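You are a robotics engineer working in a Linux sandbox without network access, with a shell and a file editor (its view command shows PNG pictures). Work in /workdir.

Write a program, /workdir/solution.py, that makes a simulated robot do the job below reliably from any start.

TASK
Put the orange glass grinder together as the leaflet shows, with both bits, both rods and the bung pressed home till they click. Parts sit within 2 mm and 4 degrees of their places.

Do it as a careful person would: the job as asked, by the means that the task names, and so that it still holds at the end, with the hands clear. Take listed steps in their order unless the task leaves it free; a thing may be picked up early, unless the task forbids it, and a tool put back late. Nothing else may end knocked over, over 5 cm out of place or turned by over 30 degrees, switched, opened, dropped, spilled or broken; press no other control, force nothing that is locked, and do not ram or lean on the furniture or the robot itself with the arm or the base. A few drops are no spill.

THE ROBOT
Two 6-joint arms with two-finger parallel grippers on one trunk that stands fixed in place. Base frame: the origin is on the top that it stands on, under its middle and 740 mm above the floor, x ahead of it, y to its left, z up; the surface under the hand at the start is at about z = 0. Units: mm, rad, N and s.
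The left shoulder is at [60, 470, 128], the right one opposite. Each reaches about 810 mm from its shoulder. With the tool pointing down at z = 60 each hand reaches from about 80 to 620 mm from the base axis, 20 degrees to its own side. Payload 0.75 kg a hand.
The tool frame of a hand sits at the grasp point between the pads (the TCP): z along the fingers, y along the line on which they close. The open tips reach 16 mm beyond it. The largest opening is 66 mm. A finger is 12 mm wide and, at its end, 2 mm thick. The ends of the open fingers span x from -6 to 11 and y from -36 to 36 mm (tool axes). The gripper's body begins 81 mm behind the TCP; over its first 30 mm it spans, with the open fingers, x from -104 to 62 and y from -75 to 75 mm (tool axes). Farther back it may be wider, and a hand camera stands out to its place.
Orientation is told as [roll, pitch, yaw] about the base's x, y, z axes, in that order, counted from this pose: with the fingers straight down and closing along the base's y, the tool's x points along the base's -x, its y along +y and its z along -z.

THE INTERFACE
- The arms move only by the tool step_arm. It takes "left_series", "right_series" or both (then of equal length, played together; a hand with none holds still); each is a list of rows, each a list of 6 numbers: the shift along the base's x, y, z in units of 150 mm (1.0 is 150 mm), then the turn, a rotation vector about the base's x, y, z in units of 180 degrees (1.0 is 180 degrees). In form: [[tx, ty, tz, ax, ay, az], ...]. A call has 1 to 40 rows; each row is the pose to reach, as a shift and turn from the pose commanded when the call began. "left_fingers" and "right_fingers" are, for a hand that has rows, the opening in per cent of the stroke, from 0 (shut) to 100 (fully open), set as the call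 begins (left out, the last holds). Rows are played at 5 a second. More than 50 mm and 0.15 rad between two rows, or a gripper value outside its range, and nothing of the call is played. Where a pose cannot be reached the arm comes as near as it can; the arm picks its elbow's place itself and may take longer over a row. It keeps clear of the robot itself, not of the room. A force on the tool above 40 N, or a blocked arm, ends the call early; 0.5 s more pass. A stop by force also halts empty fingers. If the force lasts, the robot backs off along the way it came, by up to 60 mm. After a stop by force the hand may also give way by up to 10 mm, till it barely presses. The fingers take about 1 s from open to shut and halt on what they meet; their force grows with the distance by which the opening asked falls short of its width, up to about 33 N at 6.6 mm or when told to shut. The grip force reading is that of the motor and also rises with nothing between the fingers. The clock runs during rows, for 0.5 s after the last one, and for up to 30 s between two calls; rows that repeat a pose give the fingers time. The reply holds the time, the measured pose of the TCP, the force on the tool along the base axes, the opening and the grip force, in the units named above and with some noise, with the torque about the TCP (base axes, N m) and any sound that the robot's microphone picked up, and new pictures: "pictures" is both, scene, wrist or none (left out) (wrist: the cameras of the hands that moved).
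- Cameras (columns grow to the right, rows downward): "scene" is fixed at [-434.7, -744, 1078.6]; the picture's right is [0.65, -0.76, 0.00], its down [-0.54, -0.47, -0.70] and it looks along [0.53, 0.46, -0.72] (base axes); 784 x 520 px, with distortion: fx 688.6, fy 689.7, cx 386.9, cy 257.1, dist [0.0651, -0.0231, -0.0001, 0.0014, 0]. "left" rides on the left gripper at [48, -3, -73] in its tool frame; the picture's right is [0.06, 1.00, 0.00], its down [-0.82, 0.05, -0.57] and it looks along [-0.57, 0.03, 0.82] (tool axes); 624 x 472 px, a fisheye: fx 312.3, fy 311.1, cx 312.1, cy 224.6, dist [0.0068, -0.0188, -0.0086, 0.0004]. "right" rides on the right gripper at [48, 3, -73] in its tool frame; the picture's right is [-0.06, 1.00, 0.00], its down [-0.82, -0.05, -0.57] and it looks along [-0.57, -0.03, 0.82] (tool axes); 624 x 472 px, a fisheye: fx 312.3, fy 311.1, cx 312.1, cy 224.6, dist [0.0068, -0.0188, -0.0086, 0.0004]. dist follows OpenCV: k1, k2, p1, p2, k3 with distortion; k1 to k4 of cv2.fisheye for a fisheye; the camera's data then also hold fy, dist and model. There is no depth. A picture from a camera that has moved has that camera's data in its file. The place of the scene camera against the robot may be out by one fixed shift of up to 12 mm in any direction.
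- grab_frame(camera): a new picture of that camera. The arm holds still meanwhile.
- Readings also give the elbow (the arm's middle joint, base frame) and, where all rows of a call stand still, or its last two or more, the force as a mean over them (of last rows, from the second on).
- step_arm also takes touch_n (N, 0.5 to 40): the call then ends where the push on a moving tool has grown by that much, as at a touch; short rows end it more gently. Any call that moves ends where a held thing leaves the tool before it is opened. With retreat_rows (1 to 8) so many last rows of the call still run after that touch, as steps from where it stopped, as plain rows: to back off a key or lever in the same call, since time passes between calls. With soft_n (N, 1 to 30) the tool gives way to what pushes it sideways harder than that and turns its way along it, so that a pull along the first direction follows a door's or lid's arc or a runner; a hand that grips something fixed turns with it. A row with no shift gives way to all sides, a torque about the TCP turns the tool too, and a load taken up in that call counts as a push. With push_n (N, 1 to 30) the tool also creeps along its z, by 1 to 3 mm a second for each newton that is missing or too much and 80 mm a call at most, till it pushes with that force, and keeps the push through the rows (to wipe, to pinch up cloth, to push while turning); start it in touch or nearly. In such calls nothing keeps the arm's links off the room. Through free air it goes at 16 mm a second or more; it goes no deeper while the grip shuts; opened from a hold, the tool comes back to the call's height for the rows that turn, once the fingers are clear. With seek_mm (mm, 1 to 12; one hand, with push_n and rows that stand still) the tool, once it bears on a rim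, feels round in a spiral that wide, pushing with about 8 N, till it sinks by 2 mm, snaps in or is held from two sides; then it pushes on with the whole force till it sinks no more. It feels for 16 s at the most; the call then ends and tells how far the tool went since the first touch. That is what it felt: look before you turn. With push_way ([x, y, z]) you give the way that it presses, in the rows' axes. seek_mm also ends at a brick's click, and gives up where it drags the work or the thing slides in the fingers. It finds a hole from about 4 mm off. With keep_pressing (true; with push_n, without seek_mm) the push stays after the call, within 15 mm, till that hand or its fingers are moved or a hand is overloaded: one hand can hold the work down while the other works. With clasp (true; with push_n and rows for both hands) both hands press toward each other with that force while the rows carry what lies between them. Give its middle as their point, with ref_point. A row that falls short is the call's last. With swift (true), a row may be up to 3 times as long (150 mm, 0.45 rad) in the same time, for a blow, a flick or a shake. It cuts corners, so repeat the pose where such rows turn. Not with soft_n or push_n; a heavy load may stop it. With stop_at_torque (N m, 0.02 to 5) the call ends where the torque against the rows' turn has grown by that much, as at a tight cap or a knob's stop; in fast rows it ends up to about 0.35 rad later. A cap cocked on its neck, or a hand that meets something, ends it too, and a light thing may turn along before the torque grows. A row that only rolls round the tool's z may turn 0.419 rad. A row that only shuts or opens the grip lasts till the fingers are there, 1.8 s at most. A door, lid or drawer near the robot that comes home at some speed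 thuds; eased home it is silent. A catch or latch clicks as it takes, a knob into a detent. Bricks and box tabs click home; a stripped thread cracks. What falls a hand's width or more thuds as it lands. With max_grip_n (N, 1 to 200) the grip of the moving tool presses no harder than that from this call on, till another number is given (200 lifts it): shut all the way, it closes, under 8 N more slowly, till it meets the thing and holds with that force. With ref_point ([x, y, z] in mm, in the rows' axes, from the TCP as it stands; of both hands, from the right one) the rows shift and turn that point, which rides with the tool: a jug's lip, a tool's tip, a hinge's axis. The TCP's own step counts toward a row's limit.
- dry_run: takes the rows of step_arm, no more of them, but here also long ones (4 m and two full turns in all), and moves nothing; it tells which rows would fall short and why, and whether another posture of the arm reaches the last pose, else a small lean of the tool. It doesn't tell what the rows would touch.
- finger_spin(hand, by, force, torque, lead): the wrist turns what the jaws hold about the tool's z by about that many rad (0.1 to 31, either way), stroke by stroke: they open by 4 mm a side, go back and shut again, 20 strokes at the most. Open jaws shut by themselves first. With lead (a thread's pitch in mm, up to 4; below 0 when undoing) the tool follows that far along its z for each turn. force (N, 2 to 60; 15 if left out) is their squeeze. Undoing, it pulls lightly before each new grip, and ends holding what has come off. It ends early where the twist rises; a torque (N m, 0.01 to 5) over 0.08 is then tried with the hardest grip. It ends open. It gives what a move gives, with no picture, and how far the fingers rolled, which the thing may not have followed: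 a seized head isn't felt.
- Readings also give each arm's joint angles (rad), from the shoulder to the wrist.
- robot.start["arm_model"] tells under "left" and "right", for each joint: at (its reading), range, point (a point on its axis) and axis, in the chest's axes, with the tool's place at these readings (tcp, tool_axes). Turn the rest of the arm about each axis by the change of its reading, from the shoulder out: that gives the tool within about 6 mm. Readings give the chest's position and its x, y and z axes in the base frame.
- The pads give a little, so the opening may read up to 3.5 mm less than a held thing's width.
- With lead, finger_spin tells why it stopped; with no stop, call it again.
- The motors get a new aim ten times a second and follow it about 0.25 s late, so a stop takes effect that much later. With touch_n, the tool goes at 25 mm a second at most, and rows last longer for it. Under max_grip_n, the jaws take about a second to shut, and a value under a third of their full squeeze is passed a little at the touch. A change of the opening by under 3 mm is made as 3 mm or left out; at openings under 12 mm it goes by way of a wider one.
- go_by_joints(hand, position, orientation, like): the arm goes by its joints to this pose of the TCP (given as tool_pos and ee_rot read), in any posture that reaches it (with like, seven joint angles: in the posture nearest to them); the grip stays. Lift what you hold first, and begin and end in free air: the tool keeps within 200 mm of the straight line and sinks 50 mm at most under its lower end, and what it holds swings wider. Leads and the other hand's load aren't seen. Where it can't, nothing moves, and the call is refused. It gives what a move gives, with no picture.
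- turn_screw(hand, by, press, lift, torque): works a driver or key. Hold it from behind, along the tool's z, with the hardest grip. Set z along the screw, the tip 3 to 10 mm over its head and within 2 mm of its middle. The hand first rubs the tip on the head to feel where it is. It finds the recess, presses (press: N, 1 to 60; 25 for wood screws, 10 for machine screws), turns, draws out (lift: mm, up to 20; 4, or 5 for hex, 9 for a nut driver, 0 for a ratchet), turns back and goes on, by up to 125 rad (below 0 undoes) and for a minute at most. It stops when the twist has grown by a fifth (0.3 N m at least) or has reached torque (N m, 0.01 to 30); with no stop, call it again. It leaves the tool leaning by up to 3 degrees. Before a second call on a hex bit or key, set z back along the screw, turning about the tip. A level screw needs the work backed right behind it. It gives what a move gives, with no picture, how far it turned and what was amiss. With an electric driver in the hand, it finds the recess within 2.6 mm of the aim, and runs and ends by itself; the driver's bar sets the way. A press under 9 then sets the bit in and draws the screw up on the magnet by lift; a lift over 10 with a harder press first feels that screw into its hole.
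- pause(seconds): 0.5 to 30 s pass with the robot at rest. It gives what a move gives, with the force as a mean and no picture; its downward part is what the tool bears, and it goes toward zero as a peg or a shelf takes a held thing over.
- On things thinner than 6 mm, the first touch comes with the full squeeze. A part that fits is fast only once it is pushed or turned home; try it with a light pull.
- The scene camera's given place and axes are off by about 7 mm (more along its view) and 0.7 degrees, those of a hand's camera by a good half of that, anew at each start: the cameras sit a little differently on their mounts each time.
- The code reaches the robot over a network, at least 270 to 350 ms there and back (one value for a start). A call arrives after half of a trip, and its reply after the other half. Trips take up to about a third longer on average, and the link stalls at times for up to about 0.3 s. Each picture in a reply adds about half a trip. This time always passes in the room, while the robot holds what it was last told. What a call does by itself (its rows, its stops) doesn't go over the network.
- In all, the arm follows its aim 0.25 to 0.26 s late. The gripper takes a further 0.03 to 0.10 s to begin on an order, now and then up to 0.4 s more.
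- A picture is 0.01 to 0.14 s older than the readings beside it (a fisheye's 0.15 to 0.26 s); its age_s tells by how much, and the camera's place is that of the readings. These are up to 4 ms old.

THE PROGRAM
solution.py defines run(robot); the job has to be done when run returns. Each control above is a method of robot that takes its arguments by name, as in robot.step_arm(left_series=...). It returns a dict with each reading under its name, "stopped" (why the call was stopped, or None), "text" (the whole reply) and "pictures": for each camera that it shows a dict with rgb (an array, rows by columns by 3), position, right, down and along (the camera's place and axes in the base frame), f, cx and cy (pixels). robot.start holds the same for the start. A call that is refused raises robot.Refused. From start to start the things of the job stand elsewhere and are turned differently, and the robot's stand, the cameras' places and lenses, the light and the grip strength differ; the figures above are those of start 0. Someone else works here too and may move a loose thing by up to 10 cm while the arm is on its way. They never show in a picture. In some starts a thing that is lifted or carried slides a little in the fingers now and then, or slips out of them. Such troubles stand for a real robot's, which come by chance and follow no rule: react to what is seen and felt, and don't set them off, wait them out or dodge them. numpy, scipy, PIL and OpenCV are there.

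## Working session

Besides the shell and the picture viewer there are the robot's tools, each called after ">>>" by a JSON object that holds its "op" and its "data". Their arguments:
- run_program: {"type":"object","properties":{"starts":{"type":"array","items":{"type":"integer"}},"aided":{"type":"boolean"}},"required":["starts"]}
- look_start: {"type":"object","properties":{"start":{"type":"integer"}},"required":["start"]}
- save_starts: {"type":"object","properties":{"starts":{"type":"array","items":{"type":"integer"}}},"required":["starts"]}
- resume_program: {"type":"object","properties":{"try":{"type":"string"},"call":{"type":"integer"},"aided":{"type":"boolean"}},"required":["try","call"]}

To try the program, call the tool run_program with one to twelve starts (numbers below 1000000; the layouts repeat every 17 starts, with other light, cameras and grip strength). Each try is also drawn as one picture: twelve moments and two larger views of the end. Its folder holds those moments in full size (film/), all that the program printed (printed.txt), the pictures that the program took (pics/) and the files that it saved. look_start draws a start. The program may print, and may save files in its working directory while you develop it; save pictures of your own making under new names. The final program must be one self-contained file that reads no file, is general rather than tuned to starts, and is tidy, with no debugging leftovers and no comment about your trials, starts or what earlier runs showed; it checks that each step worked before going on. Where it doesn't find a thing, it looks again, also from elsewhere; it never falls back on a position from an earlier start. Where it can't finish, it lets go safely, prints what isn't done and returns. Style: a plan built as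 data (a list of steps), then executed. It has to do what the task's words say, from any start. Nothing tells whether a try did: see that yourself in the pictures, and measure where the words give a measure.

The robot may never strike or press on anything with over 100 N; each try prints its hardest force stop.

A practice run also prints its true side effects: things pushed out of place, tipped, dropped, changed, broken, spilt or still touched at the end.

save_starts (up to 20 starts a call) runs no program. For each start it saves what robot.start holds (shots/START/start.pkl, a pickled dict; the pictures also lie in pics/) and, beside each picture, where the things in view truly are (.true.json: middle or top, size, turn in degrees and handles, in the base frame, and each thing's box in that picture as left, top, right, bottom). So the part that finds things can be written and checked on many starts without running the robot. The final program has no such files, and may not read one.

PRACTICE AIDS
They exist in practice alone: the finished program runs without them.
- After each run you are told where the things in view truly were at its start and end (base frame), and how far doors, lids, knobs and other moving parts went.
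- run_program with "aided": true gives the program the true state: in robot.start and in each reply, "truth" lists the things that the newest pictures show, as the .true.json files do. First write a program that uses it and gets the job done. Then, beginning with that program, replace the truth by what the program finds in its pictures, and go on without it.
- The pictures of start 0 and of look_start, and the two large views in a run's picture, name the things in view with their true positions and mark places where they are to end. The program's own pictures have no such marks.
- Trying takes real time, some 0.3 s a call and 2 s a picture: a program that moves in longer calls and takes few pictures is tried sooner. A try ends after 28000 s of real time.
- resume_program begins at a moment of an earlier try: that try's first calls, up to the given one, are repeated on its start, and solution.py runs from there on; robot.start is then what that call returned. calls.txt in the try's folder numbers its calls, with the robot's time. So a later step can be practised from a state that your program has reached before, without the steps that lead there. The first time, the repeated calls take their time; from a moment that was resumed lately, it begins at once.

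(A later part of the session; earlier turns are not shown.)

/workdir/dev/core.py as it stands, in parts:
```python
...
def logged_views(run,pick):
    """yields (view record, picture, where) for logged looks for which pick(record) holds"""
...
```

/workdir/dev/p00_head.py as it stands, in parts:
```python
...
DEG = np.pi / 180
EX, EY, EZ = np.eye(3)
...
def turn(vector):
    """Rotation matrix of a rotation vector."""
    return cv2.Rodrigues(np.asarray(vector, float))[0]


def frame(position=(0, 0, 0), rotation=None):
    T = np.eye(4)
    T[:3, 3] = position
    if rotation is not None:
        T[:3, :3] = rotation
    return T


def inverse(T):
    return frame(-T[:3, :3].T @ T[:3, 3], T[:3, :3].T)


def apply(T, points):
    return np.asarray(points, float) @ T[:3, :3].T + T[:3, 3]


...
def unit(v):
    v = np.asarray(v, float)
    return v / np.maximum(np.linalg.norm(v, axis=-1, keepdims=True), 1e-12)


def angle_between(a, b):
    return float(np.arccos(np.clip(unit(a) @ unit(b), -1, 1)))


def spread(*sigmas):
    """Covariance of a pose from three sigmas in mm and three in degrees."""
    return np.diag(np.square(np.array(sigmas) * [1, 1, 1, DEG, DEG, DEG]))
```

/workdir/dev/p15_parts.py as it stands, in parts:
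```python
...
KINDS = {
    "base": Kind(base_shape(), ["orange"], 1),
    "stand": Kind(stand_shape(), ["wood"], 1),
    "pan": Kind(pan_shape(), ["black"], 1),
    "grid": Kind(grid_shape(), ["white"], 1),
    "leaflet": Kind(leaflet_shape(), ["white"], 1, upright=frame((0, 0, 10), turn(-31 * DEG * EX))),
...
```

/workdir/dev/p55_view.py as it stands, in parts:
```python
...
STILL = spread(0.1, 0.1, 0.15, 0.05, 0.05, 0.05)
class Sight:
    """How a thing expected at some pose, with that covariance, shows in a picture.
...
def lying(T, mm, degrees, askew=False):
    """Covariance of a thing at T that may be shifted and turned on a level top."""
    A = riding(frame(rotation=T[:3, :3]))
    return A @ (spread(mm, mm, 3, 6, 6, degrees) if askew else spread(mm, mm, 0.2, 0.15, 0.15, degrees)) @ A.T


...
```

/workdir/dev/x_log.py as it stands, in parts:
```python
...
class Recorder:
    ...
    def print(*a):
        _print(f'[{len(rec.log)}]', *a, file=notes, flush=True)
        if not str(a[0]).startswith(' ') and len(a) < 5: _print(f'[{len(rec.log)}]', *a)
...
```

```bash
cd /workdir/dev; cat p80_job.py; cat mk.sh x_log.py
```

```text
# ------------------------------------------------------------------ the job

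# A part goes onto another thing at a seat, straight down from `rise` above it. On the way it can catch at the
# heights `rims`; there it is moved round in circles as wide as `stir`. From within `short` of the seat, a loose
# part settles by itself, and one that `clicks` is pressed home.
Step = collections.namedtuple("Step", "part onto seat rise rims stir short clicks")
PLAN = [
    Step("pan", "base", (0, -15, TOP), 86, (52.5, 21.5, 6), 6, 4.5, False),
    Step("grid", "pan", (0, 0, LEDGE), 68, (33.5, 6.3), 6, 4.5, False),
    Step("bung", "grid", (36, -40, PLATE - 7), 45, (7,), 2.5, 7.5, True),
    Step("sponge", "grid", (0, 37.5, 3.6 - LEDGE), 58, (22,), 0, 11, False),
    Step("large bit", "base", (*SHAFT, TOP + 22), 66, (30.5,), 5, 13, True),
    Step("small bit", "base", (*SHAFT, TOP + 44.3), 56, (8.2,), 3, 9, True),
    Step("first rod", "base", (SOCKET_X, SOCKET_Y, TOP - 14), 70, (14,), 5, 6, True),
    Step("second rod", "base", (-SOCKET_X, SOCKET_Y, TOP - 14), 70, (14,), 5, 6, True),
    Step("shield", "base", (0, SOCKET_Y, TOP + 10), 86, (51,), 6, 11, False),
]
STEPS = {step.part: step for step in PLAN}
ATTEMPTS = 12


def seat_of(rig, step):
    return rig.belief.where(step.onto) @ frame(step.seat)


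def home_of(rig, name):
    """Where the thing belongs on the motor base, if all under it stand in the middle of their play."""
    return home_of(rig, STEPS[name].onto) @ frame(STEPS[name].seat) if name in STEPS else rig.belief.where(name)


def off_seat(rig, step):
    """How far the part is from its seat: sideways, upward, and turned from the nearest of its like turns."""
    T, kind = inverse(seat_of(rig, step)) @ rig.belief.where(step.part), KINDS[step.part]
    turned = min(np.linalg.norm(offset(T, spin)[3:]) for spin in GRIPS[step.part].turns) if kind.repeats else angle_between(T[:3, 2], EZ)
    return np.hypot(*T[:2, 3]), T[2, 3], turned / DEG


def entered(rig, step):
    """Whether the part is a push fit that stands in its place already, so that pressing is all that is left to do."""
    sideways, height, turned = off_seat(rig, step)
    if sideways > 6:
        rig.fast.discard(step.part)
    return step.part in rig.fast or step.clicks and sideways < 2 and height < 3.5 and turned < 10


def search_for(rig, names):
    """Looks for those of the things that haven't been seen yet, and tells which are still missing."""
    unseen = {"stand" if name in ON_STAND else name for name in names} - set(rig.belief.things())
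    return rig.survey(unseen) if unseen else []


def check_hold(rig, hand, name, marks):
    """Looks at the held thing and the marks, and tells whether one of the marks was seen."""
    b = rig.belief
    if rig.arms[hand].opening < GRIPS[name].narrowest:
        raise Trouble("it slipped out of the fingers")
    b.loosen(name, spread(0.15, 0.05, 0.15, 0.1, 0.2, 0.1), b.where(hand, name) @ PAD)
    seen = rig.look(hand, marks + [name]).seen
    if name not in seen or marks and marks[0] not in seen: print("      only", seen)  #D
    return any(mark in seen for mark in marks)


def take_hold(rig, name, carry, rise):
    """Comes down on the thing by sight and grips it."""
    b, hand, grips = rig.belief, carry.hand, GRIPS[name]

    def goal():
        return b.where(name) @ carry.grip

    def look():
        if name not in rig.look(hand, [name]).seen:
            raise Trouble("lost sight of it on the way down")

    rig.go(hand, b.joints_for(hand, raised(goal(), rise)), grips.opening)
    rig.close_in(hand, hand, goal, rise, 20, look)
    if not any(rig.lower(hand, hand, raised(goal(), 3), 1.5) for _ in range(2)):
        raise Trouble("the fingers met something")
    look()
    rig.lower(hand, hand, goal(), 0.6)
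    print("   grasp", np.round(rig.miss(hand, goal()), 2))  #D
    rig.hold(hand, 8, opening=0, max_grip_n=grips.force)
    if not grips.narrowest < rig.arms[hand].opening < grips.width + 2.5:
        rig.hold(hand, 6, opening=grips.opening)
        raise Trouble("the fingers missed it")
    b.hang(name, hand)
    rig.widths[hand], pad = grips.width, carry.grip @ PAD
    b.loosen(name, spread(0.3, 2, 0.3, 2, 0.7, 3), pad)
    pinch = np.diag(1 / np.square([np.inf, 0.15, np.inf, 0.4 * DEG, np.inf, 0.4 * DEG]))
    b.observe(name, hand, inverse(carry.grip), riding(pad).T @ pinch @ riding(pad))


def fetch(rig, step):
    """Takes a close look at the part and grips it with the hand that suits best."""
    b, name, hand = rig.belief, step.part, None
    for missing in search_for(rig, (name, step.onto)):
        raise Trouble(f"can't find the {missing}")
    carry = plan_carry(rig, name, seat_of(rig, step), step.rise)
    for _ in range(3):
        if hand is None or carry.hand not in (hand, None):
            hand = carry.hand or rig.nearer_hand(b.where(name)[:3, 3])
            rig.locate(hand, name, b.joints_for(hand, b.where(name) @ carry.grip) if carry.hand else None)
            carry = plan_carry(rig, name, seat_of(rig, step), step.rise, hand)
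            if carry.hand: print(name, carry.hand, round(carry.cost, 2), "tilt", round(np.degrees(np.arcsin(carry.grip[2, 0]))), "at", (carry.grip @ PAD)[:3, 3].round(), carry.stopover is not None)  #D
    if np.isinf(carry.cost):
        raise Trouble("no way to take hold of it")
    rig.park(but=carry.hand)
    take_hold(rig, name, carry, step.rise)


def pick_up(rig, step):
    """Lifts the gripped part and looks how it sits in the fingers."""
    hand = rig.holder(step.part)
    rig.lift(hand, step.rise)
    rig.belief.loosen(hand, rig.belief.BEND)
    check_hold(rig, hand, step.part, [])


def let_go(rig, hand, name, parent, rise):
    """Opens the fingers and lifts them clear."""
    b = rig.belief
    rig.hold(hand, 6, opening=GRIPS[name].opening)
    b.hang(name, parent)
    b.loosen(name, spread(0.7, 0.7, 1, 1, 1, 1))
    if parent in b.seated:
        b.loosen(parent, b.PLAY)
    rig.lift(hand, rise)


def set_down(rig, name, carry, rise):
    """Stands the held thing on the table."""
    b, hand, pose = rig.belief, carry.hand, carry.stopover @ carry.spin
    rig.go(hand, b.joints_for(hand, raised(pose, 40) @ b.where(hand, name)))
    rig.close_in(hand, name, lambda: pose, 40, 3, lambda: check_hold(rig, hand, name, []))
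    rig.lower(hand, name, raised(pose, -20))
    rig.ease(hand)
    let_go(rig, hand, name, None, rise)


class Fitting:
    """One go at getting a held part into its seat, where it is to have that spin about its own axis."""

    EIGHTHS = np.arange(9) * np.pi / 4
    CIRCLE = np.vstack([np.c_[np.cos(EIGHTHS), np.sin(EIGHTHS), 0.003 * np.sin(2 * EIGHTHS)], np.zeros((2, 3))])

    def __init__(self, rig, step, spin):
        self.rig, self.step, self.hand, self.spin = rig, step, rig.holder(step.part), spin
        self.marks = [name for name in ("base", "grid") if name == "base" or name in rig.belief.seated] + ["pan"] * (step.onto == "pan")

    def goal(self, height=0):
        return raised(seat_of(self.rig, self.step) @ self.spin, height)

    def height(self):
        return off_seat(self.rig, self.step)[1]

    def look(self):
        return check_hold(self.rig, self.hand, self.step.part, self.marks)

    def look_in_touch(self):
        """In touch, the arm may have bent, the part may have swivelled in the fingers, and a loose thing under it may have slid."""
        b, step = self.rig.belief, self.step
        b.loosen(self.hand, b.BEND / 4)
        b.loosen(step.part, spread(0, 0, 0.3, 0, 1.5, 0), b.where(self.hand, step.part) @ PAD)
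        if step.onto in b.seated:
            b.loosen(step.onto, b.PLAY)
        self.look()

    def set_upright(self):
        """A push fit whose foot has caught swivels in the fingers; taking the grip back over the foot sets it upright."""
        rig, b, part, hand = self.rig, self.rig.belief, self.step.part, self.hand
        T, grip = b.where(part), b.where(hand) @ PAD
        across = unit(np.cross(grip[:3, 1], EZ))
        lean, lever = T[:3, 2] @ across, (inverse(T) @ grip)[2, 3]
        if self.step.clicks and abs(lean) > 2.5 * DEG and lever > 3:
            way = -np.sign(lean) * across
            for count in range(12):
                rig.play(hand, rig.steps(hand, part, np.array([0.5 * way] * 2)))
                moved = (b.where(hand) @ PAD - grip)[:3, 3] @ way
                if moved > abs(lean) * lever - 0.2:
                    break
            b.pose[part] = inverse(b.where(hand)) @ frame(T[:3, 3], turn(np.cross(EZ, way) * moved / lever) @ T[:3, :3])
            self.look_in_touch()
            print("   upright", np.round((lean / DEG, lever, count, moved), 1), np.round(off_seat(rig, self.step), 1))  #D

    def line_up(self):
        """Makes sure that the seat is still where it was, and brings the part over it."""
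        rig, step, hand = self.rig, self.step, self.hand

        def above():
            return self.goal(step.rise) @ rig.belief.where(hand, step.part)

        rig.belief.shake()
        rig.go(hand, rig.vantage(hand, step.onto, above()))
        if not self.look():
            print("   mark not seen")  #D
            rig.locate(hand, "base")
        rig.go(hand, rig.belief.joints_for(hand, above()))

    def work_in(self):
        """Brings the part down from over its seat. Where it sticks on the way, it is lifted off and let down anew."""
        rig, step = self.rig, self.step
        for top in (step.rise, step.rims[0] + 28, step.rims[0] + 28):
            rig.close_in(self.hand, step.part, self.goal, top, step.rims[0] + 11, self.look)
            self.let_down()
            print("   felt", np.round(off_seat(rig, step), 1), rig.arms[self.hand].force)  #D
            rig.ease(self.hand)
            self.look_in_touch()
            sideways, height, turned = off_seat(rig, step)
            print("   seen", np.round((sideways, height, turned), 1), "CLICK" * (step.part in rig.fast))  #D
            if step.part in rig.fast or -5 < height < step.short and sideways < 4 and turned < 8:
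                return
            rig.lift(self.hand, max(10, step.rims[0] + 28 - height))
        raise Trouble("it didn't go in")

    def let_down(self):
        """Centres the part anew over each rim, and lowers it till something bears it."""
        lower = functools.partial(self.rig.lower, self.hand, self.step.part)
        for rim in self.step.rims:
            if lower(self.goal(rim + 5), 1.0):
                self.look()
                lower(self.goal(rim + 2.5), 0.45)
                print("   rim", rim, np.round(self.rig.miss(self.step.part, self.goal(rim)), 2))  #D
                lower(self.goal(rim - 4), np.inf)
            if not self.stir(rim):
                return
        lower(self.goal(-8), np.inf if self.step.onto in self.rig.belief.seated else None)

    def circle(self, radius, push, drop=0.0, middle=0.0):
        """Moves the part once round in a circle, and pushes it down so many N harder."""
        rig, part = self.rig, self.step.part
        stopped = rig.play(self.hand, rig.steps(self.hand, part, radius * self.CIRCLE + middle, drop, push))
        self.look_in_touch()
        print("   circle", radius, push, np.round(off_seat(rig, self.step), 1), rig.arms[self.hand].force, "CLICK" * (part in rig.fast), stopped or "")  #D
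        self.set_upright()
        return not stopped

    def stir(self, rim):
        """While the part rests on the rim, moves it round the seat's axis in ever wider circles. Tells whether it sank."""
        rig, step = self.rig, self.step
        self.look_in_touch()
        self.set_upright()
        for radius in (1.5, 2, 2.5, 3, 3.5, 4, 5, 6):
            middle = steering(rig.belief.where(step.part), self.goal())
            if radius > step.stir or self.height() < rim - 2 or not self.circle(radius, 1, middle=middle):
                break
        return self.height() < rim - 2

    def settle(self):
        """A flat part with one edge down may have the other on a rim; drawn toward its low side, it drops in when let go."""
        rig, part = self.rig, self.step.part
        T = rig.belief.where(part)
        if np.abs(T[2, :2]) @ KINDS[part].size[:2] > 4:
            print("   draw")  #D
            rig.play(self.hand, rig.steps(self.hand, part, np.outer(np.r_[1:6, 5, 5], unit(T[:3, 2] * (1, 1, 0)))))
            rig.ease(self.hand)

    def press(self):
        """Pushes straight down ever harder, rocking the part a little. It goes on after the click, since
        that sets the part straight. A part that is right down has clicked, heard or not."""
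        rig, step, lowest, hardest = self.rig, self.step, self.height() + 1, 0
        for count in range(11):
            (_, height, turned), fast = off_seat(rig, step), step.part in rig.fast
            force = rig.arms[self.hand].force[2]
            hardest = max(hardest, force)
            if fast and hardest > 24 and turned < 2.5 and count > 2 or not fast and height > 4 and turned > 12:
                break
            if not self.circle(1.3, 4 * (hardest < 27), np.clip(lowest - height, 0, 8)):
                break
            lowest = min(lowest, height)
        _, height, turned = off_seat(rig, step)
        if height < 1.6 and turned < 4:
            rig.fast.add(step.part)
        rig.ease(self.hand)
        if step.part not in rig.fast:
            rig.lift(self.hand, step.rims[0] + 11)
            raise Trouble("it didn't click")

    def draw_to_middle(self):
        """The pan and the grid have too much play together; a part that is fast in the grid draws it to the middle."""
        rig, b, step = self.rig, self.rig.belief, self.step
        for _ in range(4):
            self.look_in_touch()
            place = home_of(rig, step.onto) @ b.where(step.part, step.onto)
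            sideways, _, turned = rig.miss(step.part, place)
            print("   middle", np.round((sideways, turned), 2))  #D
            if sideways < 0.45 and turned < 0.5:
                break
            for _ in range(4):
                rig.play(self.hand, rig.steps(self.hand, step.part, np.array([steering(b.where(step.part), place)] * 2)))


def sits(rig, step, hand):
    """Whether the part is seen on its seat: from where the hand is, or else from better places."""
    b, name, used = rig.belief, step.part, []
    for limit in (1.5, 2.0, 2.6):
        if used:
            b.loosen(name, spread(1, 1, 1, 1.5, 1.5, 1.5))
            q = rig.viewpoint(hand, name, 140, used[-1], used)
            rig.go(hand, used[-1] if q is None else q, 66)
        used.append(rig.arms[hand].joints)
        seen = name in rig.look(hand, ["base", name]).seen
        sideways, height, turned = off_seat(rig, step)
        print("   after", seen, np.round(off_seat(rig, step), 2))  #D
        corner = abs(height) + np.abs(b.where(name)[2, :2]) @ KINDS[name].size[:2] / 2
        if seen and max(0.9 * sideways, 0.7 * corner, 0.75 * turned) < limit:
            return True
    return False


def leave_seated(rig, step, fitting):
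    """Gets the part down the last bit of its way, lets go and checks the outcome."""
    if not step.clicks:
        fitting.settle()
    else:
        fitting.press()
        if step.onto in rig.belief.seated:
            fitting.draw_to_middle()
    let_go(rig, fitting.hand, step.part, step.onto, min(step.rise, 60))
    if not sits(rig, step, fitting.hand):
        raise Trouble("it doesn't sit right")


def back_off(rig):
    """After trouble: notes what has left the fingers, lets go of what is fast, and lifts the hands clear."""
    b = rig.belief
    for hand, arm in rig.arms.items():
        step = STEPS.get(rig.held(hand))
        if step:
            rig.hold(hand, 3)
        if step and step.part in rig.fast:
            let_go(rig, hand, step.part, step.onto, 30)
        elif step and arm.opening < GRIPS[step.part].narrowest:
            if off_seat(rig, step)[0] < 12:
                b.place(step.part, frame(step.seat), step.onto, spread(1, 1, 3, 3, 3, 3))
            else:
                T = level(b.where(step.part), np.eye(4))
                b.place(step.part, T, None, lying(T, 30, 30))
        for _ in range(4):
            if rig.room(hand).clearance(arm.joints[None], rig.spheres(hand))[0] < 15:
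                rig.lift(hand, 30)


def do_step(rig, step):
    """Gets one part to its seat, and tells whether it sits well. Where something goes wrong it tries
    anew and shuns the posture in which it did; a part that is fast is set straight twice at most."""
    name, tries, mends = step.part, 0, 0
    rig.shunned = {hand: [] for hand in HANDS}
    for attempt in range(ATTEMPTS):
        try:
            if attempt:
                back_off(rig)
            if mends > 2:
                break
            if not rig.holder(name):
                fetch(rig, step)
                if entered(rig, step):
                    spin = level(rig.belief.where(name, step.onto), np.eye(4))[:3, :3]
                    leave_seated(rig, step, Fitting(rig, step, frame(rotation=spin)))
                    return True
                pick_up(rig, step)
                tries = 0
            carry = plan_carry(rig, name, seat_of(rig, step) if tries < 2 else None, step.rise)
            if np.isinf(carry.cost):
                raise Trouble("no way to put it down")
            if carry.stopover is not None:
                set_down(rig, name, carry, step.rise)
                continue
            fitting, tries = Fitting(rig, step, carry.spin), tries + 1
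            fitting.line_up()
            fitting.work_in()
            leave_seated(rig, step, fitting)
            return True
        except Trouble as trouble:
            print(f"{name}: {trouble}")
            mends += name in rig.fast
            for hand, arm in rig.arms.items():
                if np.abs(arm.joints - PARKED).max() > 0.1:
                    rig.shunned[hand].append(arm.joints)
    return False


def finish(rig):
    """Puts down whatever is still held, and takes the hands clear."""
    for _ in range(3):
        try:
            back_off(rig)
            for name in filter(None, map(rig.held, HANDS)):
                carry = plan_carry(rig, name, None, 50)
                if np.isfinite(carry.cost):
                    set_down(rig, name, carry, 50)
            return rig.park()
        except Trouble as trouble:
            print(f"clearing away: {trouble}")


def look_round(rig):
    """Finds what is on the table, and takes a close look at the motor base."""
    for _ in range(3):
        try:
            missing = search_for(rig, KINDS)
            if "base" not in missing:
                rig.locate(rig.nearer_hand(rig.belief.where("base")[:3, 3]), "base")
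            if not missing:
                return
        except Trouble as trouble:
            print(f"looking round: {trouble}")


def run(robot):
    rig, done = Rig(robot), set()
    look_round(rig)
    for step in PLAN:
        if do_step(rig, step):
            done.add(step.part)
        elif step.part not in rig.fast or rig.holder(step.part):
            break
        rig.belief.seat(step.part, frame(step.seat), step.onto)
    finish(rig)
    missing = [step.part for step in PLAN if step.part not in done]
    print("not done: " + ", ".join(missing) if missing else "the grinder is put together")
#!/bin/bash
cd /workdir/dev; cat p[0-9][0-9]_*.py "$@" > /workdir/solution.py

import pickle, time, traceback, os
_run = run
class Recorder:
    def __init__(s, robot):
        s.robot, s.Refused, s.start, s.log = robot, robot.Refused, robot.start, []
    def pack(s, r):
        r = dict(r); r['pictures'] = {k: {**d, 'rgb': cv2.imencode('.png', d['rgb'])[1]} for k, d in (r.get('pictures') or {}).items()}
        return r
    def __getattr__(s, name):
        def call(**k):
            r = getattr(s.robot, name)(**k); s.log.append((name, k, s.pack(r))); return r
        return call
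_print = print
_views = []
_learn, _view, _sight = View.learn, Rig.view, View.sight
def learn(s, name, sight, limit=60):
    ok = _learn(s, name, sight, limit)
    px = s.picture.project(apply(sight.fit.pose, sight.fit.outline.points)) if sight.fit and hasattr(sight.fit, 'merit') else None
    s.notes.append(dict(name=name, ok=ok, score=sight.score, agreement=sight.agreement, share=sight.share, support=sight.support, surprise=getattr(sight, 'surprise', -1), px=px,
        merit=None if px is None else sight.fit.merit, pose=sight.fit.pose if sight.fit else None, info=sight.fit.info if sight.fit else None,
        where={n: s.belief.where(n) for n in s.belief.things() + [s.hand, s.camera]}, doubt=s.belief.doubt(name, s.hand)))
    return ok
def view(s, hand):
    v = _view(s, hand); v.notes = []; _views.append(dict(call=len(s.robot.log), hand=hand, notes=v.notes, held=s.held(hand))); return v
View.learn, Rig.view = learn, view
def run(robot):
    global print
    rec = Recorder(robot)
    notes = open('notes.txt', 'w')
    def print(*a):
        _print(f'[{len(rec.log)}]', *a, file=notes, flush=True)
        if not str(a[0]).startswith(' ') and len(a) < 5: _print(f'[{len(rec.log)}]', *a)
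    try: _run(rec)
    except Exception: _print(traceback.format_exc())
    pickle.dump(dict(start=rec.pack(robot.start), log=rec.log, views=_views), open('log.pkl', 'wb'))
```

```bash
cd /workdir/dev; mkdir -p old29; cp p??_*.py old29/; cat ed.py; cat core.py | head -80; ls; sed -n 1,200p ../runs/029_start0/notes.txt | grep -v circle | tail -50
```

```text
def sub(f,a,b):
    s=open(f).read(); assert s.count(a)==1,(f,a,s.count(a)); open(f,'w').write(s.replace(a,b))
def between(f,a,b,new):
    s=open(f).read(); i=s.index(a); j=s.index(b,i+1) if b else len(s); open(f,'w').write(s[:i]+new+s[j:])
import glob,json,pickle,os
_d=os.path.dirname(os.path.abspath(__file__))
for _f in sorted(glob.glob(_d+'/p[0-9][0-9]_*.py')): exec(compile(open(_f).read(),_f,'exec'))
from scipy.optimize import least_squares
np.set_printoptions(precision=2,suppress=True,linewidth=200)
R0=np.diag([-1.,1,-1])
def loadpic(f):
    j=json.load(open(f[:-4]+'.json')); j['rgb']=cv2.imread(f)[:,:,::-1].copy(); return j
def toolT(r,h): return frame(r[h+'_tool_pos'],Rotation.from_euler('xyz',r[h+'_ee_rot']).as_matrix()@R0)
def grid_(ims,n):
    ims=list(ims)
    while len(ims)%n: ims.append(ims[0]*0)
    return np.vstack([np.hstack(ims[i:i+n]) for i in range(0,len(ims),n)])
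def draw(pic,fits,sc=2,alpha=1.4):
    im=cv2.resize(cv2.convertScaleAbs(pic.rgb[:,:,::-1],alpha=alpha),None,fx=sc,fy=sc,interpolation=cv2.INTER_CUBIC)
    for f in fits:
        if not hasattr(f,'merit'): continue
        px=pic.project(apply(f.pose,f.outline.points))
        for p,m in zip(px,f.merit):
            q=(p+.5)*sc-.5
            cv2.circle(im,(int(q[0]*8),int(q[1]*8)),8,(0,255,0) if m>.3 else (255,0,255),-1,cv2.LINE_AA,3)
    return im
def gn(res,v,iters=3,h=1e-4,c=2.0):
    v=np.array(v,float)
    for _ in range(iters):
        r=res(v); J=np.array([(res(v+h*e)-r)/h for e in np.eye(len(v))]).T
        for k in range(3):
            rr=r if k==0 else r+J@d
            w=1/(1+(rr/c)**2) if c else np.ones(len(r))
            H=(J.T*w)@J; d=-np.linalg.solve(H,J.T@(w*r))
        v=v+d
    return v,res(v),np.linalg.inv(H)

def loadlog(d):
    L=pickle.load(open(f'/workdir/runs/{d}/log.pkl','rb'))
    for e in L['log']:
        if 'pic' in e: e['pic']['rgb']=cv2.imdecode(e['pic']['rgb'],1)
    return L
def crop(im,px,half,size=240):
    M=np.array([[size/2/half,0,size/2-px[0]*size/2/half],[0,size/2/half,size/2-px[1]*size/2/half]])
    return cv2.warpAffine(im,M,(size,size),flags=cv2.INTER_CUBIC)
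class Done(BaseException): pass
class Replay:
    class Refused(Exception): pass
    def __init__(s,run,upto=10**9):
        s.L=pickle.load(open(f'/workdir/runs/{run}/log.pkl','rb')); s.start=s.unpack(s.L['start']); s.log=[]; s.upto=upto; s.strict=True
    def unpack(s,r): return {**r,'pictures':{k:{**d,'rgb':cv2.imdecode(d['rgb'],1)} for k,d in r['pictures'].items()}}
    def __getattr__(s,name):
        def call(**k):
            if len(s.log)>=min(s.upto,len(s.L['log'])): raise Done()
            n,k0,r=s.L['log'][len(s.log)]
            if n!=name or set(k)!=set(k0):
                print('diverged at',len(s.log)+1,name,n); raise Done()
            s.log.append(0); return s.unpack(r)
        return call
def relook(run,rig=None,upto=10**9):
    """yields (call, rig, hand) for each picture of a run, with the arms' readings kept up"""
    R=Replay(run); rig=Rig(R)
    for i,(n,k,r) in enumerate(R.L['log']):
        if i>=upto: break
        if n=='grab_frame':
            R.log=[0]*i; yield i+1,rig,k['camera']
        else:
            a=rig.arms[k.get('hand') or ('left' if 'left_series' in k else 'right')]; a.read(r); rig.belief.track(a)
def logged_views(run,pick):
    """yields (view record, picture, where) for logged looks for which pick(record) holds"""
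    L=pickle.load(open(f'/workdir/runs/{run}/log.pkl','rb')); table={h:[] for h in HANDS}; opening={h:66 for h in HANDS}; views={v['call']:v for v in L['views']}
    for i,(n,k,r) in enumerate(L['log'],1):
        for h in HANDS: opening[h]=r.get(h+'_grip_width',opening[h])
        if i in views:
            v=views[i]; h=v['hand']
            if len(table[h])<4 or (v['notes'] and pick(v)):
                d=r['pictures'][h]; d={**d,'rgb':cv2.imdecode(d['rgb'],1)}
                if len(table[h])<4:
                    rgb=d['rgb'].astype(float).reshape(-1,3)[::7]; table[h].append(rgb[(rgb[:,1]>1.2*rgb[:,0]+3)&(rgb[:,2]>1.15*rgb[:,0])])
                if v['notes'] and pick(v):
                    p=Picture(d,COLOURS['table'][:3]/np.median(np.vstack(table[h]),0)); W=v['notes'][-1]['where']
                    mask_fingers(p,inverse(W[h])@W[h+' camera'],GRIPS[v['held']].width if v['held'] else opening[h])
                    yield v,p,W
TRUE={'grinder motor base':'base','grinder water pan':'pan','grinder work grid':'grid','wick sponge':'sponge','large grinding bit':'large bit','small grinding bit':'small bit','filler bung':'bung','draining stand':'stand','grinder leaflet':'leaflet'}
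an1.py
an_end.py
an_pan.py
an_press.py
an_sw.py
an_xy.py
col.py
core.py
cu.py
dbg1.py
dbg2.py
dbg3.py
dbg4.py
e1.py
e2.py
e3.py
e4.py
e5.py
e6.py
ed.py
fake.py
fing.pkl
fing0.py
fing1.py
fing2.py
fing3.py
fits0.pkl
hv.py
id1.py
id2.py
id3.py
id4.py
id5.py
id6.pkl
id6.py
id7.py
jl.py
js.py
k1.py
k2.py
k3.py
k4.py
kcal.py
kcal2.py
kin.py
kobs.pkl
lib0.py
lk.py
lt.py
meas0.py
meas1.py
meas2.py
mk.sh
old17
old21
old24
old28
old29
p00_head.py
p10_shape.py
p15_parts.py
p20_picture.py
p30_hand.py
p40_arm.py
p50_belief.py
p55_view.py
p60_room.py
p70_rig.py
p75_grips.py
p80_job.py
prof.py
replay0.py
replay1.py
replay2.py
rp.py
sc.py
st.py
sv.py
t1.py
t2.py
t3.py
t_case.py
t_hand.py
t_held.py
t_held2.py
t_lying.py
t_plan.py
t_seat.py
tg.py
tr.py
view.py
x_id.py
x_id2.py
x_k.py
x_level.py
x_log.py
x_rig.py
[17] pan left 0.06 tilt -15 at [  0. -66.  14.] False
[23]    close left [33.42  1.58  0.94  0.44]
[37]    grasp [ 0.51 -3.15  0.4 ]
[48]    close pan [12.2   0.71  1.75  0.3 ]
[60]    rim 52.5 [0.34 0.82 0.88]
[75]    rim 21.5 [0.24 3.23 1.9 ]
[88]    rim 6 [0.43 3.04 2.48]
[99]    felt [1.  4.2 2.7] [  4.3 -13.2  14.3]
[101]    seen [0.9 4.  2.5] 
[101]    draw
[106]    after True [0.61 0.67 0.53]
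[109] grid right 0.11 tilt 0 at [61.  0. 14.] False
[115]    close right [25.23  0.96 -1.11  0.18]
[123]    grasp [0.26 0.24 0.39]
[135]    close grid [10.81  0.33 -0.27  0.23]
[142]    rim 33.5 [0.13 1.49 0.44]
[155]    rim 6.3 [0.25 3.26 0.52]
[160]    felt [0.7 1.6 1.2] [ 1.3  0.4 12. ]
[162]    seen [0.6 0.8 1.2] 
[165]    after True [0.57 0.73 1.29]
[167] bung: no way to take hold of it
[169] bung: no way to take hold of it
[171] bung: no way to take hold of it
[173] bung: no way to take hold of it
[175] bung: no way to take hold of it
[177] bung: no way to take hold of it
[179] bung: no way to take hold of it
[181] bung: no way to take hold of it
[183] bung: no way to take hold of it
[185] bung: no way to take hold of it
[187] bung: no way to take hold of it
[189] bung: no way to take hold of it
[190] not done: bung, sponge, large bit, small bit, first rod, second rod, shield
```

```bash
cd /workdir/dev; cat t_lying.py; cat an_end.py; cat lk.py; cat sv.py
```

```text
"""t_lying.py NAME REST N : plans for a thing moved at random and resting so"""
from core import *
import sys,time
name,rest,N=sys.argv[1],int(sys.argv[2]),int(sys.argv[3])
rng=np.random.default_rng(1); step=[s for s in PLAN if s.part==name][0]; out=[]; t0=time.time()
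def scene(k):
    rig=fake_rig(k); b=rig.belief
    if name in ON_STAND: b.hang(name,None)
    for s in PLAN[:PLAN.index(step)]: b.place(s.part,frame(s.seat),s.onto,spread(*[.1]*6)); b.seated[s.part]=frame(s.seat)
    return rig
cases=[(14,(409,331),y) for y in (166,-14,76,-104)]*(name=='bung')+[(i%17,None,None) for i in range(N) if name in layouts()[i%17] or name in ON_STAND]
for k,xy,yaw in cases:
    rig=scene(k); b=rig.belief; home=b.where(name)[:2,3]
    while True:
        a=rng.uniform(0,2*np.pi); p=np.array(xy) if xy else home+rng.uniform(50,95)*np.array([np.cos(a),np.sin(a)])
        T=frame(rotation=turn(EZ*(yaw if xy else rng.uniform(0,360))*DEG))@KINDS[name].rests[rest]; T[:2,3]+=p-apply(T,KINDS[name].middle)[:2]
        if xy or rig.room('left',[name]).gaps(np.array([[*p,45.0]]),0)[0]>KINDS[name].size[:2].max()/2+20 and min(s.distance(apply(bk,[[*p,10.0]]))[0] for s,bk,*_ in rig.room('left',[name]).things)>KINDS[name].size[:2].max()/2+12: break
    b.place(name,T,None,spread(*[.1]*6)); chain=[]
    for _ in range(4):
        c=plan_carry(rig,name,seat_of(rig,step),step.rise)
        chain.append(f"{c.cost:.1f}" + ('' if c.hand is None else c.hand[0]+f"{np.degrees(np.arctan2(c.grip[2,0],-c.grip[2,2])):.0f}") + ('' if c.stopover is None else 'U' if c.stopover[2,2]>.9 else 'L'))
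        if c.stopover is None: break
        b.place(name,c.stopover@c.spin,None,spread(*[.1]*6))
    out.append(f"{k}:"+'>'.join(chain))
print(' '.join(out)); print('inf',sum('inf' in o for o in out),'of',len(out),time.time()-t0)
"""an_end.py RUNPREFIX... : the true end state of each part, and its tilt when it snapped"""
from core import *
import glob,sys
for d in sorted(sum((glob.glob(f'/workdir/runs/{p}*') for p in sys.argv[1:]),[])):
    L=pickle.load(open(d+'/log.pkl','rb'))
    tr=[r['truth'] for n,k,r in L['log'] if r.get('truth')]
    end=tr[-1]; base=[t for t in end if 'base' in t['name']][0]
    out=[]
    for t in end:
        if not any(x in t['name'] for x in ('base','leaflet','stand')):
            c=turn(-EZ*base['yaw']*DEG)@(np.array(t['centre'])-base['centre'])
            out.append(f"{TRUE.get(t['name'],t['name']).split()[-2 if 'bit' in t['name'] else -1][:5]} {t['centre'][2]:.0f}/{t['tilt']}")
    sn=[[t['tilt'] for t in r['truth'] if 'small' in t['name']] for n,k,r in L['log'] if 'snap' in r.get('text','') and r.get('truth')]
    print(d[14:],len(L['log']),' '.join(out),'small at snaps',sum(sn,[]))
"""lk.py RUN FIRST LAST : looks with their fits, and the belief against the truth"""
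from core import *
import sys
L=pickle.load(open(f'/workdir/runs/{sys.argv[1]}/log.pkl','rb')); a,b=int(sys.argv[2]),int(sys.argv[3])
for v in L['views']:
    if a<=v['call']<=b:
        r=L['log'][v['call']-1][2]; tr={TRUE.get(t['name'],t['name']):t for t in r.get('truth',[])}
        s=' '.join(f"{n['name']}{'' if n['ok'] else '!'} {n['score']:.2f}/{n['support']:.0f}/{n['surprise']:.0f}" for n in v['notes'])
        print(v['call'],v['hand'][0],s)
        if v['notes'] and len(sys.argv)>4:
            W=v['notes'][-1]['where']
            for n in sys.argv[4:]:
                if n in tr and 'base' in tr:
                    T=inverse(W['base'])@W[n]; t,bs=tr[n],tr['base']
                    d=turn(-EZ*bs['yaw']*DEG)@(np.array(t['centre'])-bs['centre'])+KINDS['base'].middle
                    print('      ',n,'believed',apply(T,KINDS[n].middle).round(1),(Rotation.from_matrix(T[:3,:3]).as_rotvec()/DEG).round(1),'true',d.round(1),t.get('tilt'),t['yaw']-bs['yaw'])
"""sv.py RUN FIRST LAST [scale] : contact sheet of the looks between two call numbers"""
from core import *
import sys
L=pickle.load(open(f'/workdir/runs/{sys.argv[1]}/log.pkl','rb')); a,b=int(sys.argv[2]),int(sys.argv[3]); sc=float(sys.argv[4]) if len(sys.argv)>4 else 1
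ims=[]
for v in L['views']:
    if a<=v['call']<=b:
        im=cv2.imdecode(L['log'][v['call']-1][2]['pictures'][v['hand']]['rgb'],1)[:,:,::-1]
        im=cv2.resize(cv2.convertScaleAbs(im,alpha=1.4),None,fx=sc,fy=sc,interpolation=cv2.INTER_CUBIC if sc>1 else cv2.INTER_AREA)
        for n in v['notes']:
            if n['px'] is not None:
                for p,m in zip(n['px'],n['merit']):
                    q=(p+.5)*sc-.5; cv2.circle(im,(int(q[0]*8),int(q[1]*8)),int(5+2*sc),((0,255,0) if n['ok'] else (0,255,255)) if m>.3 else (255,0,255),-1,cv2.LINE_AA,3)
        cv2.putText(im,str(v['call']),(5,22),0,.7,(255,255,255),2)
        if len(sys.argv)>5: im=im[:int(330*sc),int(112*sc):int(512*sc)]; cv2.putText(im,str(v['call']),(5,22),0,.7,(255,255,255),2)
        ims.append(im)
        print(v['call'],v['hand'][0],*[f"{n['name']}{'' if n['ok'] else '!!'} {n['score']:.2f} {n['agreement']:.2f} s{n['support']:.0f} x{n['surprise']:.0f} |" for n in v['notes']])
cv2.imwrite('/workdir/tmp/a.png',grid_(ims,max(1,min(len(ims),int(1950/ims[0].shape[1])))))
```

```bash
cd /workdir/dev; export OMP_NUM_THREADS=1; python sv.py 029_start0 166 170 1.5; grep -n "def fake_rig" -A28 *.py | head -60
```

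```text
167 r bung 0.75 0.99 s43 x26 |
169 r bung 0.77 1.00 s45 x5 |
core.py:88:def fake_rig(k):
core.py-89-    class R: start=pickle.load(open(f'/workdir/shots/{k}/start.pkl','rb'))
core.py-90-    rig=Rig(R); b=rig.belief
core.py-91-    for n,(c,yaw,tilt) in layouts()[k].items():
core.py-92-        rest=KINDS[n].rests[0 if not tilt else 1 if tilt<60 else 2]
core.py-93-        T=frame(rotation=turn(EZ*yaw*DEG))@rest
core.py-94-        if n=='leaflet': T=frame((c[0],c[1],0))@T@frame(); T[:2,3]-=apply(frame(rotation=turn(EZ*yaw*DEG)),(0,90,0))[:2]
core.py-95-        else: T[:2,3]+=np.array(c[:2])-apply(T,KINDS[n].middle)[:2]
core.py-96-        b.place(n,T,None,spread(1,1,1,1,1,1))
core.py-97-    for n,s in ON_STAND.items(): b.place(n,frame(s),'stand',spread(1,1,1,1,1,1))
core.py-98-    for a in rig.arms.values(): a.joints=PARKED.copy(); b.track(a)
core.py-99-    return rig
```

View /workdir/tmp/a.png

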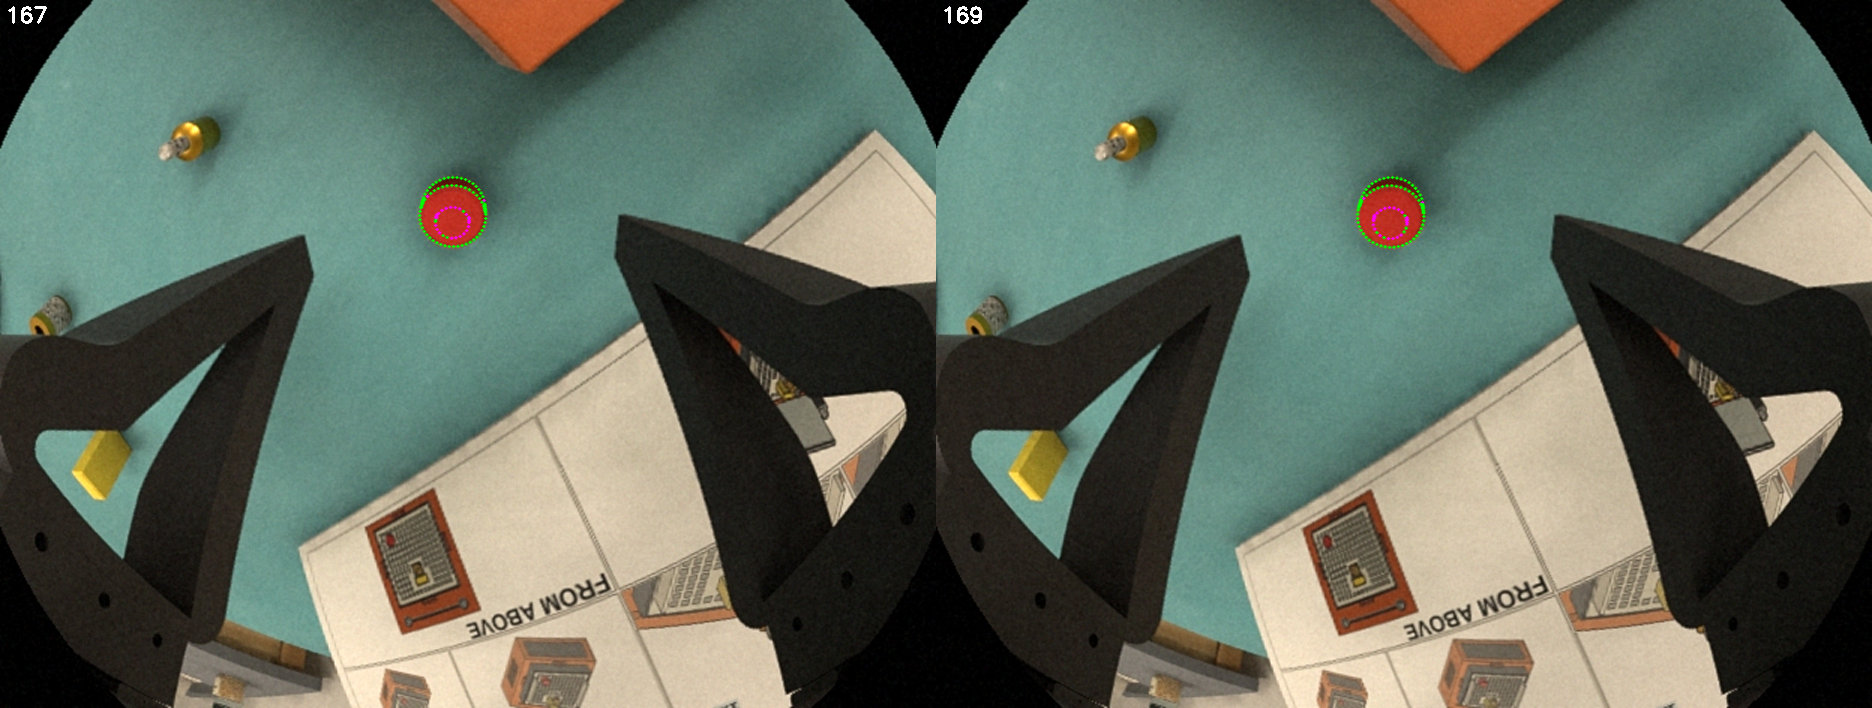

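```bash
cd /workdir/dev; export OMP_NUM_THREADS=1; cat > t_rest.py <<'E'
"""t_rest.py NAME RUN... : the ratings of each rest in the logged looks that found the loose thing"""
from core import *
import sys,glob
name=sys.argv[1]; kind=KINDS[name]
for d in sorted(sum((glob.glob(f'/workdir/runs/{p}*') for p in sys.argv[2:]),[])):
    run=d.split('/')[-1]; cnt=0
    for v,p,W in logged_views(run,lambda v:not v['held'] and any(n['name']==name and n['ok'] for n in v['notes'])):
        if W[name][2,3]>40: continue
        cnt+=1
        if cnt>3: break
        cam=W[v['hand']+' camera']; c=apply(W[name],kind.middle); out=[]
        for rest in kind.rests:
            best=None
            for yaw in ([0] if abs(rest[2,2])>.99 else range(0,360,30)):
                T=frame(rotation=turn(EZ*yaw*DEG))@rest; ray=unit(c-cam[:3,3]); m=apply(T,kind.middle)
                T[:3,3]+=cam[:3,3]+ray*(m[2]-cam[2,3])/ray[2]-m
                class V: picture=p; up=cam[2,:3]
                s=Sight(V,kind.shape,inverse(cam)@T,lying(T,3,10)+STILL+spread(.3,.3,1,.2,.2,.2),[])
                if best is None or s.worth>best.worth: best=s
            out.append(f"{best.score:.2f}x{best.agreement:.2f} s{best.support:4.1f}/{best.fit.outline.weight.sum() if best.fit else 0:4.1f}")
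        print(run,v['call'],f"d{np.linalg.norm(c-cam[:3,3]):.0f} a{angle_between(cam[:3,3]-c,EZ)/DEG:.0f}",' | '.join(out))
E
python t_rest.py bung 029 028
```

```text
028_start10 10 d452 a33 0.82x0.99 s16.6/20.2 | 0.73x1.00 s12.3/16.8 | 0.75x0.97 s11.4/15.2 | 0.78x1.00 s16.8/21.4
028_start10 168 d161 a35 0.84x0.93 s53.4/63.4 | 0.51x0.97 s24.9/48.4 | 0.51x0.93 s29.4/57.4 | 0.74x0.96 s45.0/60.6
028_start10 171 d137 a34 0.86x1.00 s64.9/75.7 | 0.59x0.93 s32.7/55.4 | 0.48x0.96 s32.3/67.7 | 0.77x1.00 s55.4/71.7
028_start14 10 d479 a37 0.75x1.00 s10.2/13.6 | 0.63x1.00 s 8.4/13.3 | 0.57x1.00 s 7.9/13.8 | 0.70x1.00 s10.8/15.4
028_start14 156 d163 a35 0.79x0.97 s49.4/62.7 | 0.55x0.93 s25.2/45.5 | 0.51x0.95 s28.6/56.3 | 0.69x0.98 s40.6/59.1
028_start14 158 d136 a33 0.77x0.92 s58.2/75.7 | 0.57x0.87 s29.7/51.9 | 0.42x0.97 s28.5/68.5 | 0.69x0.93 s49.7/72.5
028_start16 6 d560 a46 0.85x1.00 s16.4/19.3 | 0.76x1.00 s11.3/15.0 | 0.74x0.93 s13.7/18.4 | 0.82x0.94 s14.8/18.0
028_start16 192 d162 a35 0.83x0.92 s52.5/62.9 | 0.57x0.91 s25.2/44.6 | 0.52x0.96 s30.3/58.0 | 0.75x0.99 s44.8/59.7
028_start16 194 d129 a29 0.80x0.95 s63.6/79.5 | 0.65x0.85 s35.4/54.3 | 0.42x0.94 s27.4/65.7 | 0.77x0.96 s59.0/76.8
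028_start9 6 d435 a28 0.81x1.00 s16.8/20.9 | 0.78x1.00 s16.7/21.2 | 0.73x1.00 s10.4/14.4 | 0.80x1.00 s17.1/21.3
028_start9 171 d164 a34 0.81x1.00 s50.3/62.2 | 0.64x0.92 s28.0/43.6 | 0.51x0.98 s29.2/57.5 | 0.76x1.00 s44.8/59.1
028_start9 173 d136 a35 0.79x0.98 s59.3/75.4 | 0.56x0.86 s29.9/53.3 | 0.49x0.89 s33.1/67.7 | 0.76x0.92 s55.1/72.9
029_start0 8 d449 a31 0.79x0.90 s15.8/20.1 | 0.74x1.00 s12.4/16.8 | 0.73x0.94 s10.5/14.2 | 0.76x0.95 s15.7/20.7
029_start0 167 d160 a20 0.82x0.95 s45.9/56.1 | 0.69x0.97 s33.0/48.0 | 0.42x0.93 s16.6/39.9 | 0.78x0.96 s45.2/57.6
029_start0 169 d159 a20 0.84x0.93 s47.5/56.7 | 0.69x0.93 s33.5/48.7 | 0.40x0.92 s18.2/45.8 | 0.79x0.92 s45.7/57.8
029_start10 10 d452 a32 0.84x0.99 s17.1/20.2 | 0.74x1.00 s12.4/16.7 | 0.76x1.00 s11.5/15.2 | 0.79x1.00 s17.0/21.5
029_start10 173 d163 a36 0.87x0.98 s54.3/62.5 | 0.60x1.00 s27.5/45.7 | 0.55x0.98 s31.0/56.6 | 0.77x1.00 s46.9/61.3
029_start10 176 d138 a34 0.86x0.93 s63.6/74.3 | 0.58x0.89 s31.0/53.3 | 0.49x0.94 s33.0/67.1 | 0.77x0.98 s55.7/72.4
029_start13 6 d415 a21 0.72x0.75 s16.2/22.4 | 0.68x0.97 s13.6/20.0 | 0.62x0.88 s 8.5/13.8 | 0.68x0.83 s15.0/22.1
029_start13 199 d161 a20 0.77x0.99 s43.4/56.7 | 0.65x0.95 s30.8/47.7 | 0.39x0.99 s15.3/39.6 | 0.69x0.93 s40.3/58.2
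029_start13 201 d134 a39 0.77x0.90 s60.1/77.8 | 0.61x0.83 s34.6/56.6 | 0.47x0.88 s33.7/71.8 | 0.75x0.89 s59.3/79.4
029_start14 10 d481 a38 0.69x1.00 s 9.1/13.2 | 0.57x1.00 s 7.2/12.7 | 0.61x0.91 s 6.4/10.4 | 0.63x1.00 s 9.2/14.6
029_start14 168 d162 a36 0.79x0.91 s49.4/62.7 | 0.51x0.97 s24.2/48.0 | 0.47x0.90 s27.5/58.3 | 0.67x0.94 s40.2/60.4
029_start14 170 d137 a33 0.77x0.95 s57.9/74.7 | 0.58x0.86 s30.2/51.8 | 0.43x0.92 s29.1/67.5 | 0.70x0.92 s50.5/72.2
```

```bash
cd /workdir/dev; export OMP_NUM_THREADS=1; cat rp.py; python lk.py 029_start10 184 240 grid; sed -n 1,200p ../runs/029_start10/notes.txt | awk -F'[][]' '$2>170 && $2<250'
```

```text
"""rp.py RUN : replays the present code on a log till it diverges"""
from core import *
import sys,time
R=Replay(sys.argv[1]); t=time.time()
try: run(R)
except Done: pass
print('replayed',len(R.log),'of',len(R.L['log']),'%.0fs'%(time.time()-t))
187 l base 0.45/39/8 grid 0.62/18/2 pan 0.73/47/4 stand 0.77/102/4 bung 0.72/61/6
       grid believed [ -0.4 -14.6 102.4] [-0.1  0.   0.7] true [ -1.2 -14.3 104.8] 0 1.0
192 l base 0.60/39/6 grid 0.64/89/4 pan 0.74/76/5 stand 0.80/124/2 bung 0.52/29/6
       grid believed [ -0.5 -14.5 102.3] [-0.1 -0.   0.7] true [ -1.2 -14.3 104.8] 0 1.0
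194 l grid 0.49/126/9 bung 0.53/29/3
       grid believed [ -0.2 -14.7 102.3] [ 0.   0.  -1.3] true [ -1.2 -14.3 104.8] 0 1.0
196 l grid 0.50/129/1 bung 0.54/30/1
       grid believed [ -0.2 -14.7 102.3] [ 0.   0.  -1.3] true [ -1.2 -14.3 104.8] 0 1.0
198 l grid 0.54/142/1 bung 0.56/31/1
       grid believed [ -0.2 -14.7 102.3] [ 0.   0.  -1.3] true [ -1.2 -14.3 104.8] 0 1.0
200 l grid 0.57/146/1 bung 0.71/39/4
       grid believed [ -0.2 -14.7 102.3] [ 0.   0.  -1.3] true [ -1.2 -14.3 104.8] 0 1.0
205 l grid 0.63/154/1 bung 0.61/34/2
       grid believed [ -0.2 -14.7 102.3] [ 0.   0.  -1.3] true [ -1.2 -14.3 104.8] 0 1.0
219 l grid 0.67/157/0 bung 0.60/32/1
       grid believed [ -0.  -14.7 102.3] [ 0.   0.1 -1.2] true [ -1.2 -14.3 104.8] 0 1.0
221 l grid 0.67/158/1 bung 0.62/34/0
       grid believed [ -0.1 -14.4 102.3] [ 0.   0.  -1.1] true [ -1.2 -14.3 104.8] 0 1.0
223 l grid 0.68/160/3 bung 0.64/34/0
       grid believed [  0.4 -15.  102.3] [ 0.   0.1 -1.2] true [ -0.8 -15.2 104.8] 0 1.0
225 l grid 0.67/159/0 bung 0.63/34/0
       grid believed [  0.4 -15.  102.3] [ 0.   0.1 -1.3] true [ -0.8 -15.2 104.8] 0 1.0
227 l grid 0.67/159/0 bung 0.63/34/0
       grid believed [  0.4 -15.  102.3] [ 0.   0.  -1.3] true [ -0.8 -15.2 104.8] 0 1.0
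229 l grid 0.67/159/0 bung 0.62/34/0
       grid believed [  0.4 -14.9 102.3] [ 0.   0.1 -1.3] true [ -0.8 -15.2 104.8] 0 1.0
231 l grid 0.68/164/0 bung 0.65/35/0
       grid believed [  0.5 -15.  102.3] [ 0.   0.1 -1.3] true [ -0.8 -15.2 104.8] 0 1.0
233 l grid 0.68/164/0 bung 0.66/36/0
       grid believed [  0.4 -15.1 102.3] [ 0.1  0.1 -1.3] true [ -0.8 -15.2 103.8] 0 1.0
235 l grid 0.69/161/0 bung 0.65/35/6
       grid believed [  0.5 -15.1 102.3] [ 0.1  0.1 -1.3] true [ -0.8 -15.2 103.8] 0 1.0
237 l grid 0.69/159/1 bung 0.62/34/11
       grid believed [  0.5 -14.9 102.3] [ 0.1  0.1 -1.3] true [ -0.8 -15.2 103.8] 0 1.0
239 l base! 0.00/0/-1 grid 0.66/158/0 bung 0.68/35/3
       grid believed [  0.3 -14.8 102.3] [ 0.1  0.1 -1.2] true [ -0.8 -15.2 103.8] 0 1.0
[173] bung left 0.23 tilt -22 at [ 0.  0. 16.] False
[180]    close left [12.56  1.09 -0.9   0.36]
[189]    grasp [ 0.29 -0.74  0.5 ]
[194]       only ['grid', 'bung']
[196]       only ['grid', 'bung']
[198]       only ['grid', 'bung']
[200]       only ['grid', 'bung']
[200]    close bung [16.5   0.64  5.4   0.42]
[205]       only ['grid', 'bung']
[213]    rim 7 [1.23 2.84 0.84]
[219]       only ['grid', 'bung']
[221]       only ['grid', 'bung']
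[221]    circle 1.5 1 [0.5 7.3 1.6] [-0.4  2.   1.1]  
[223]       only ['grid', 'bung']
[223]    circle 2 1 [0.7 7.1 1.9] [-1.3  4.6  2.4]  
[225]       only ['grid', 'bung']
[225]    circle 2.5 1 [0.4 7.3 1.9] [ 1.4 -4.9  5.3]  
[225]    felt [0.4 7.3 1.9] [ 1.4 -4.9  5.3]
[227]       only ['grid', 'bung']
[227]    seen [0.5 7.3 1.9] 
[229]       only ['grid', 'bung']
[229]    circle 1.3 4 [0.4 7.1 2. ] [  4.8 -12.5   7.2]  
[231]       only ['grid', 'bung']
[231]    circle 1.3 4 [1.2 7.  1.9] [-2.8  6.4  6.2]  
[233]       only ['grid', 'bung']
[233]    circle 1.3 4 [1.7 6.8 1.5] [ 0.  -0.6 13.1]  
[235]       only ['grid', 'bung']
[235]    circle 1.3 4 [2.1 6.6 0.5] [ 2.3 -4.5 17.7]  
[237]       only ['grid', 'bung']
[237]    circle 1.3 4 [2.6 6.5 0.1] [  3.7 -12.2  25.9]  
[239]       only ['grid', 'bung']
[239]    circle 1.3 4 [3.  6.6 1.1] [ 1.1 -2.9 20.9]  
[241]       only ['grid', 'bung']
[241]    circle 1.3 4 [3.1 6.6 0.9] [ 2.  -8.6 30.5]  
[243]       only ['grid', 'bung']
[243]    circle 1.3 0 [3.1 6.6 0.9] [ 0.7 -3.3 28.2]  
[245]       only ['grid', 'bung']
[245]    circle 1.3 0 [3.  6.6 1. ] [ 1.5 -5.8 29.9]  
[247]       only ['grid', 'bung']
[247]    circle 1.3 0 [3.  6.6 0.9] [  3.9 -11.3  32.9]  
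[249]       only ['grid', 'bung']
[249]    circle 1.3 0 [2.9 6.6 1. ] [  4.3 -12.5  33.8]  
```

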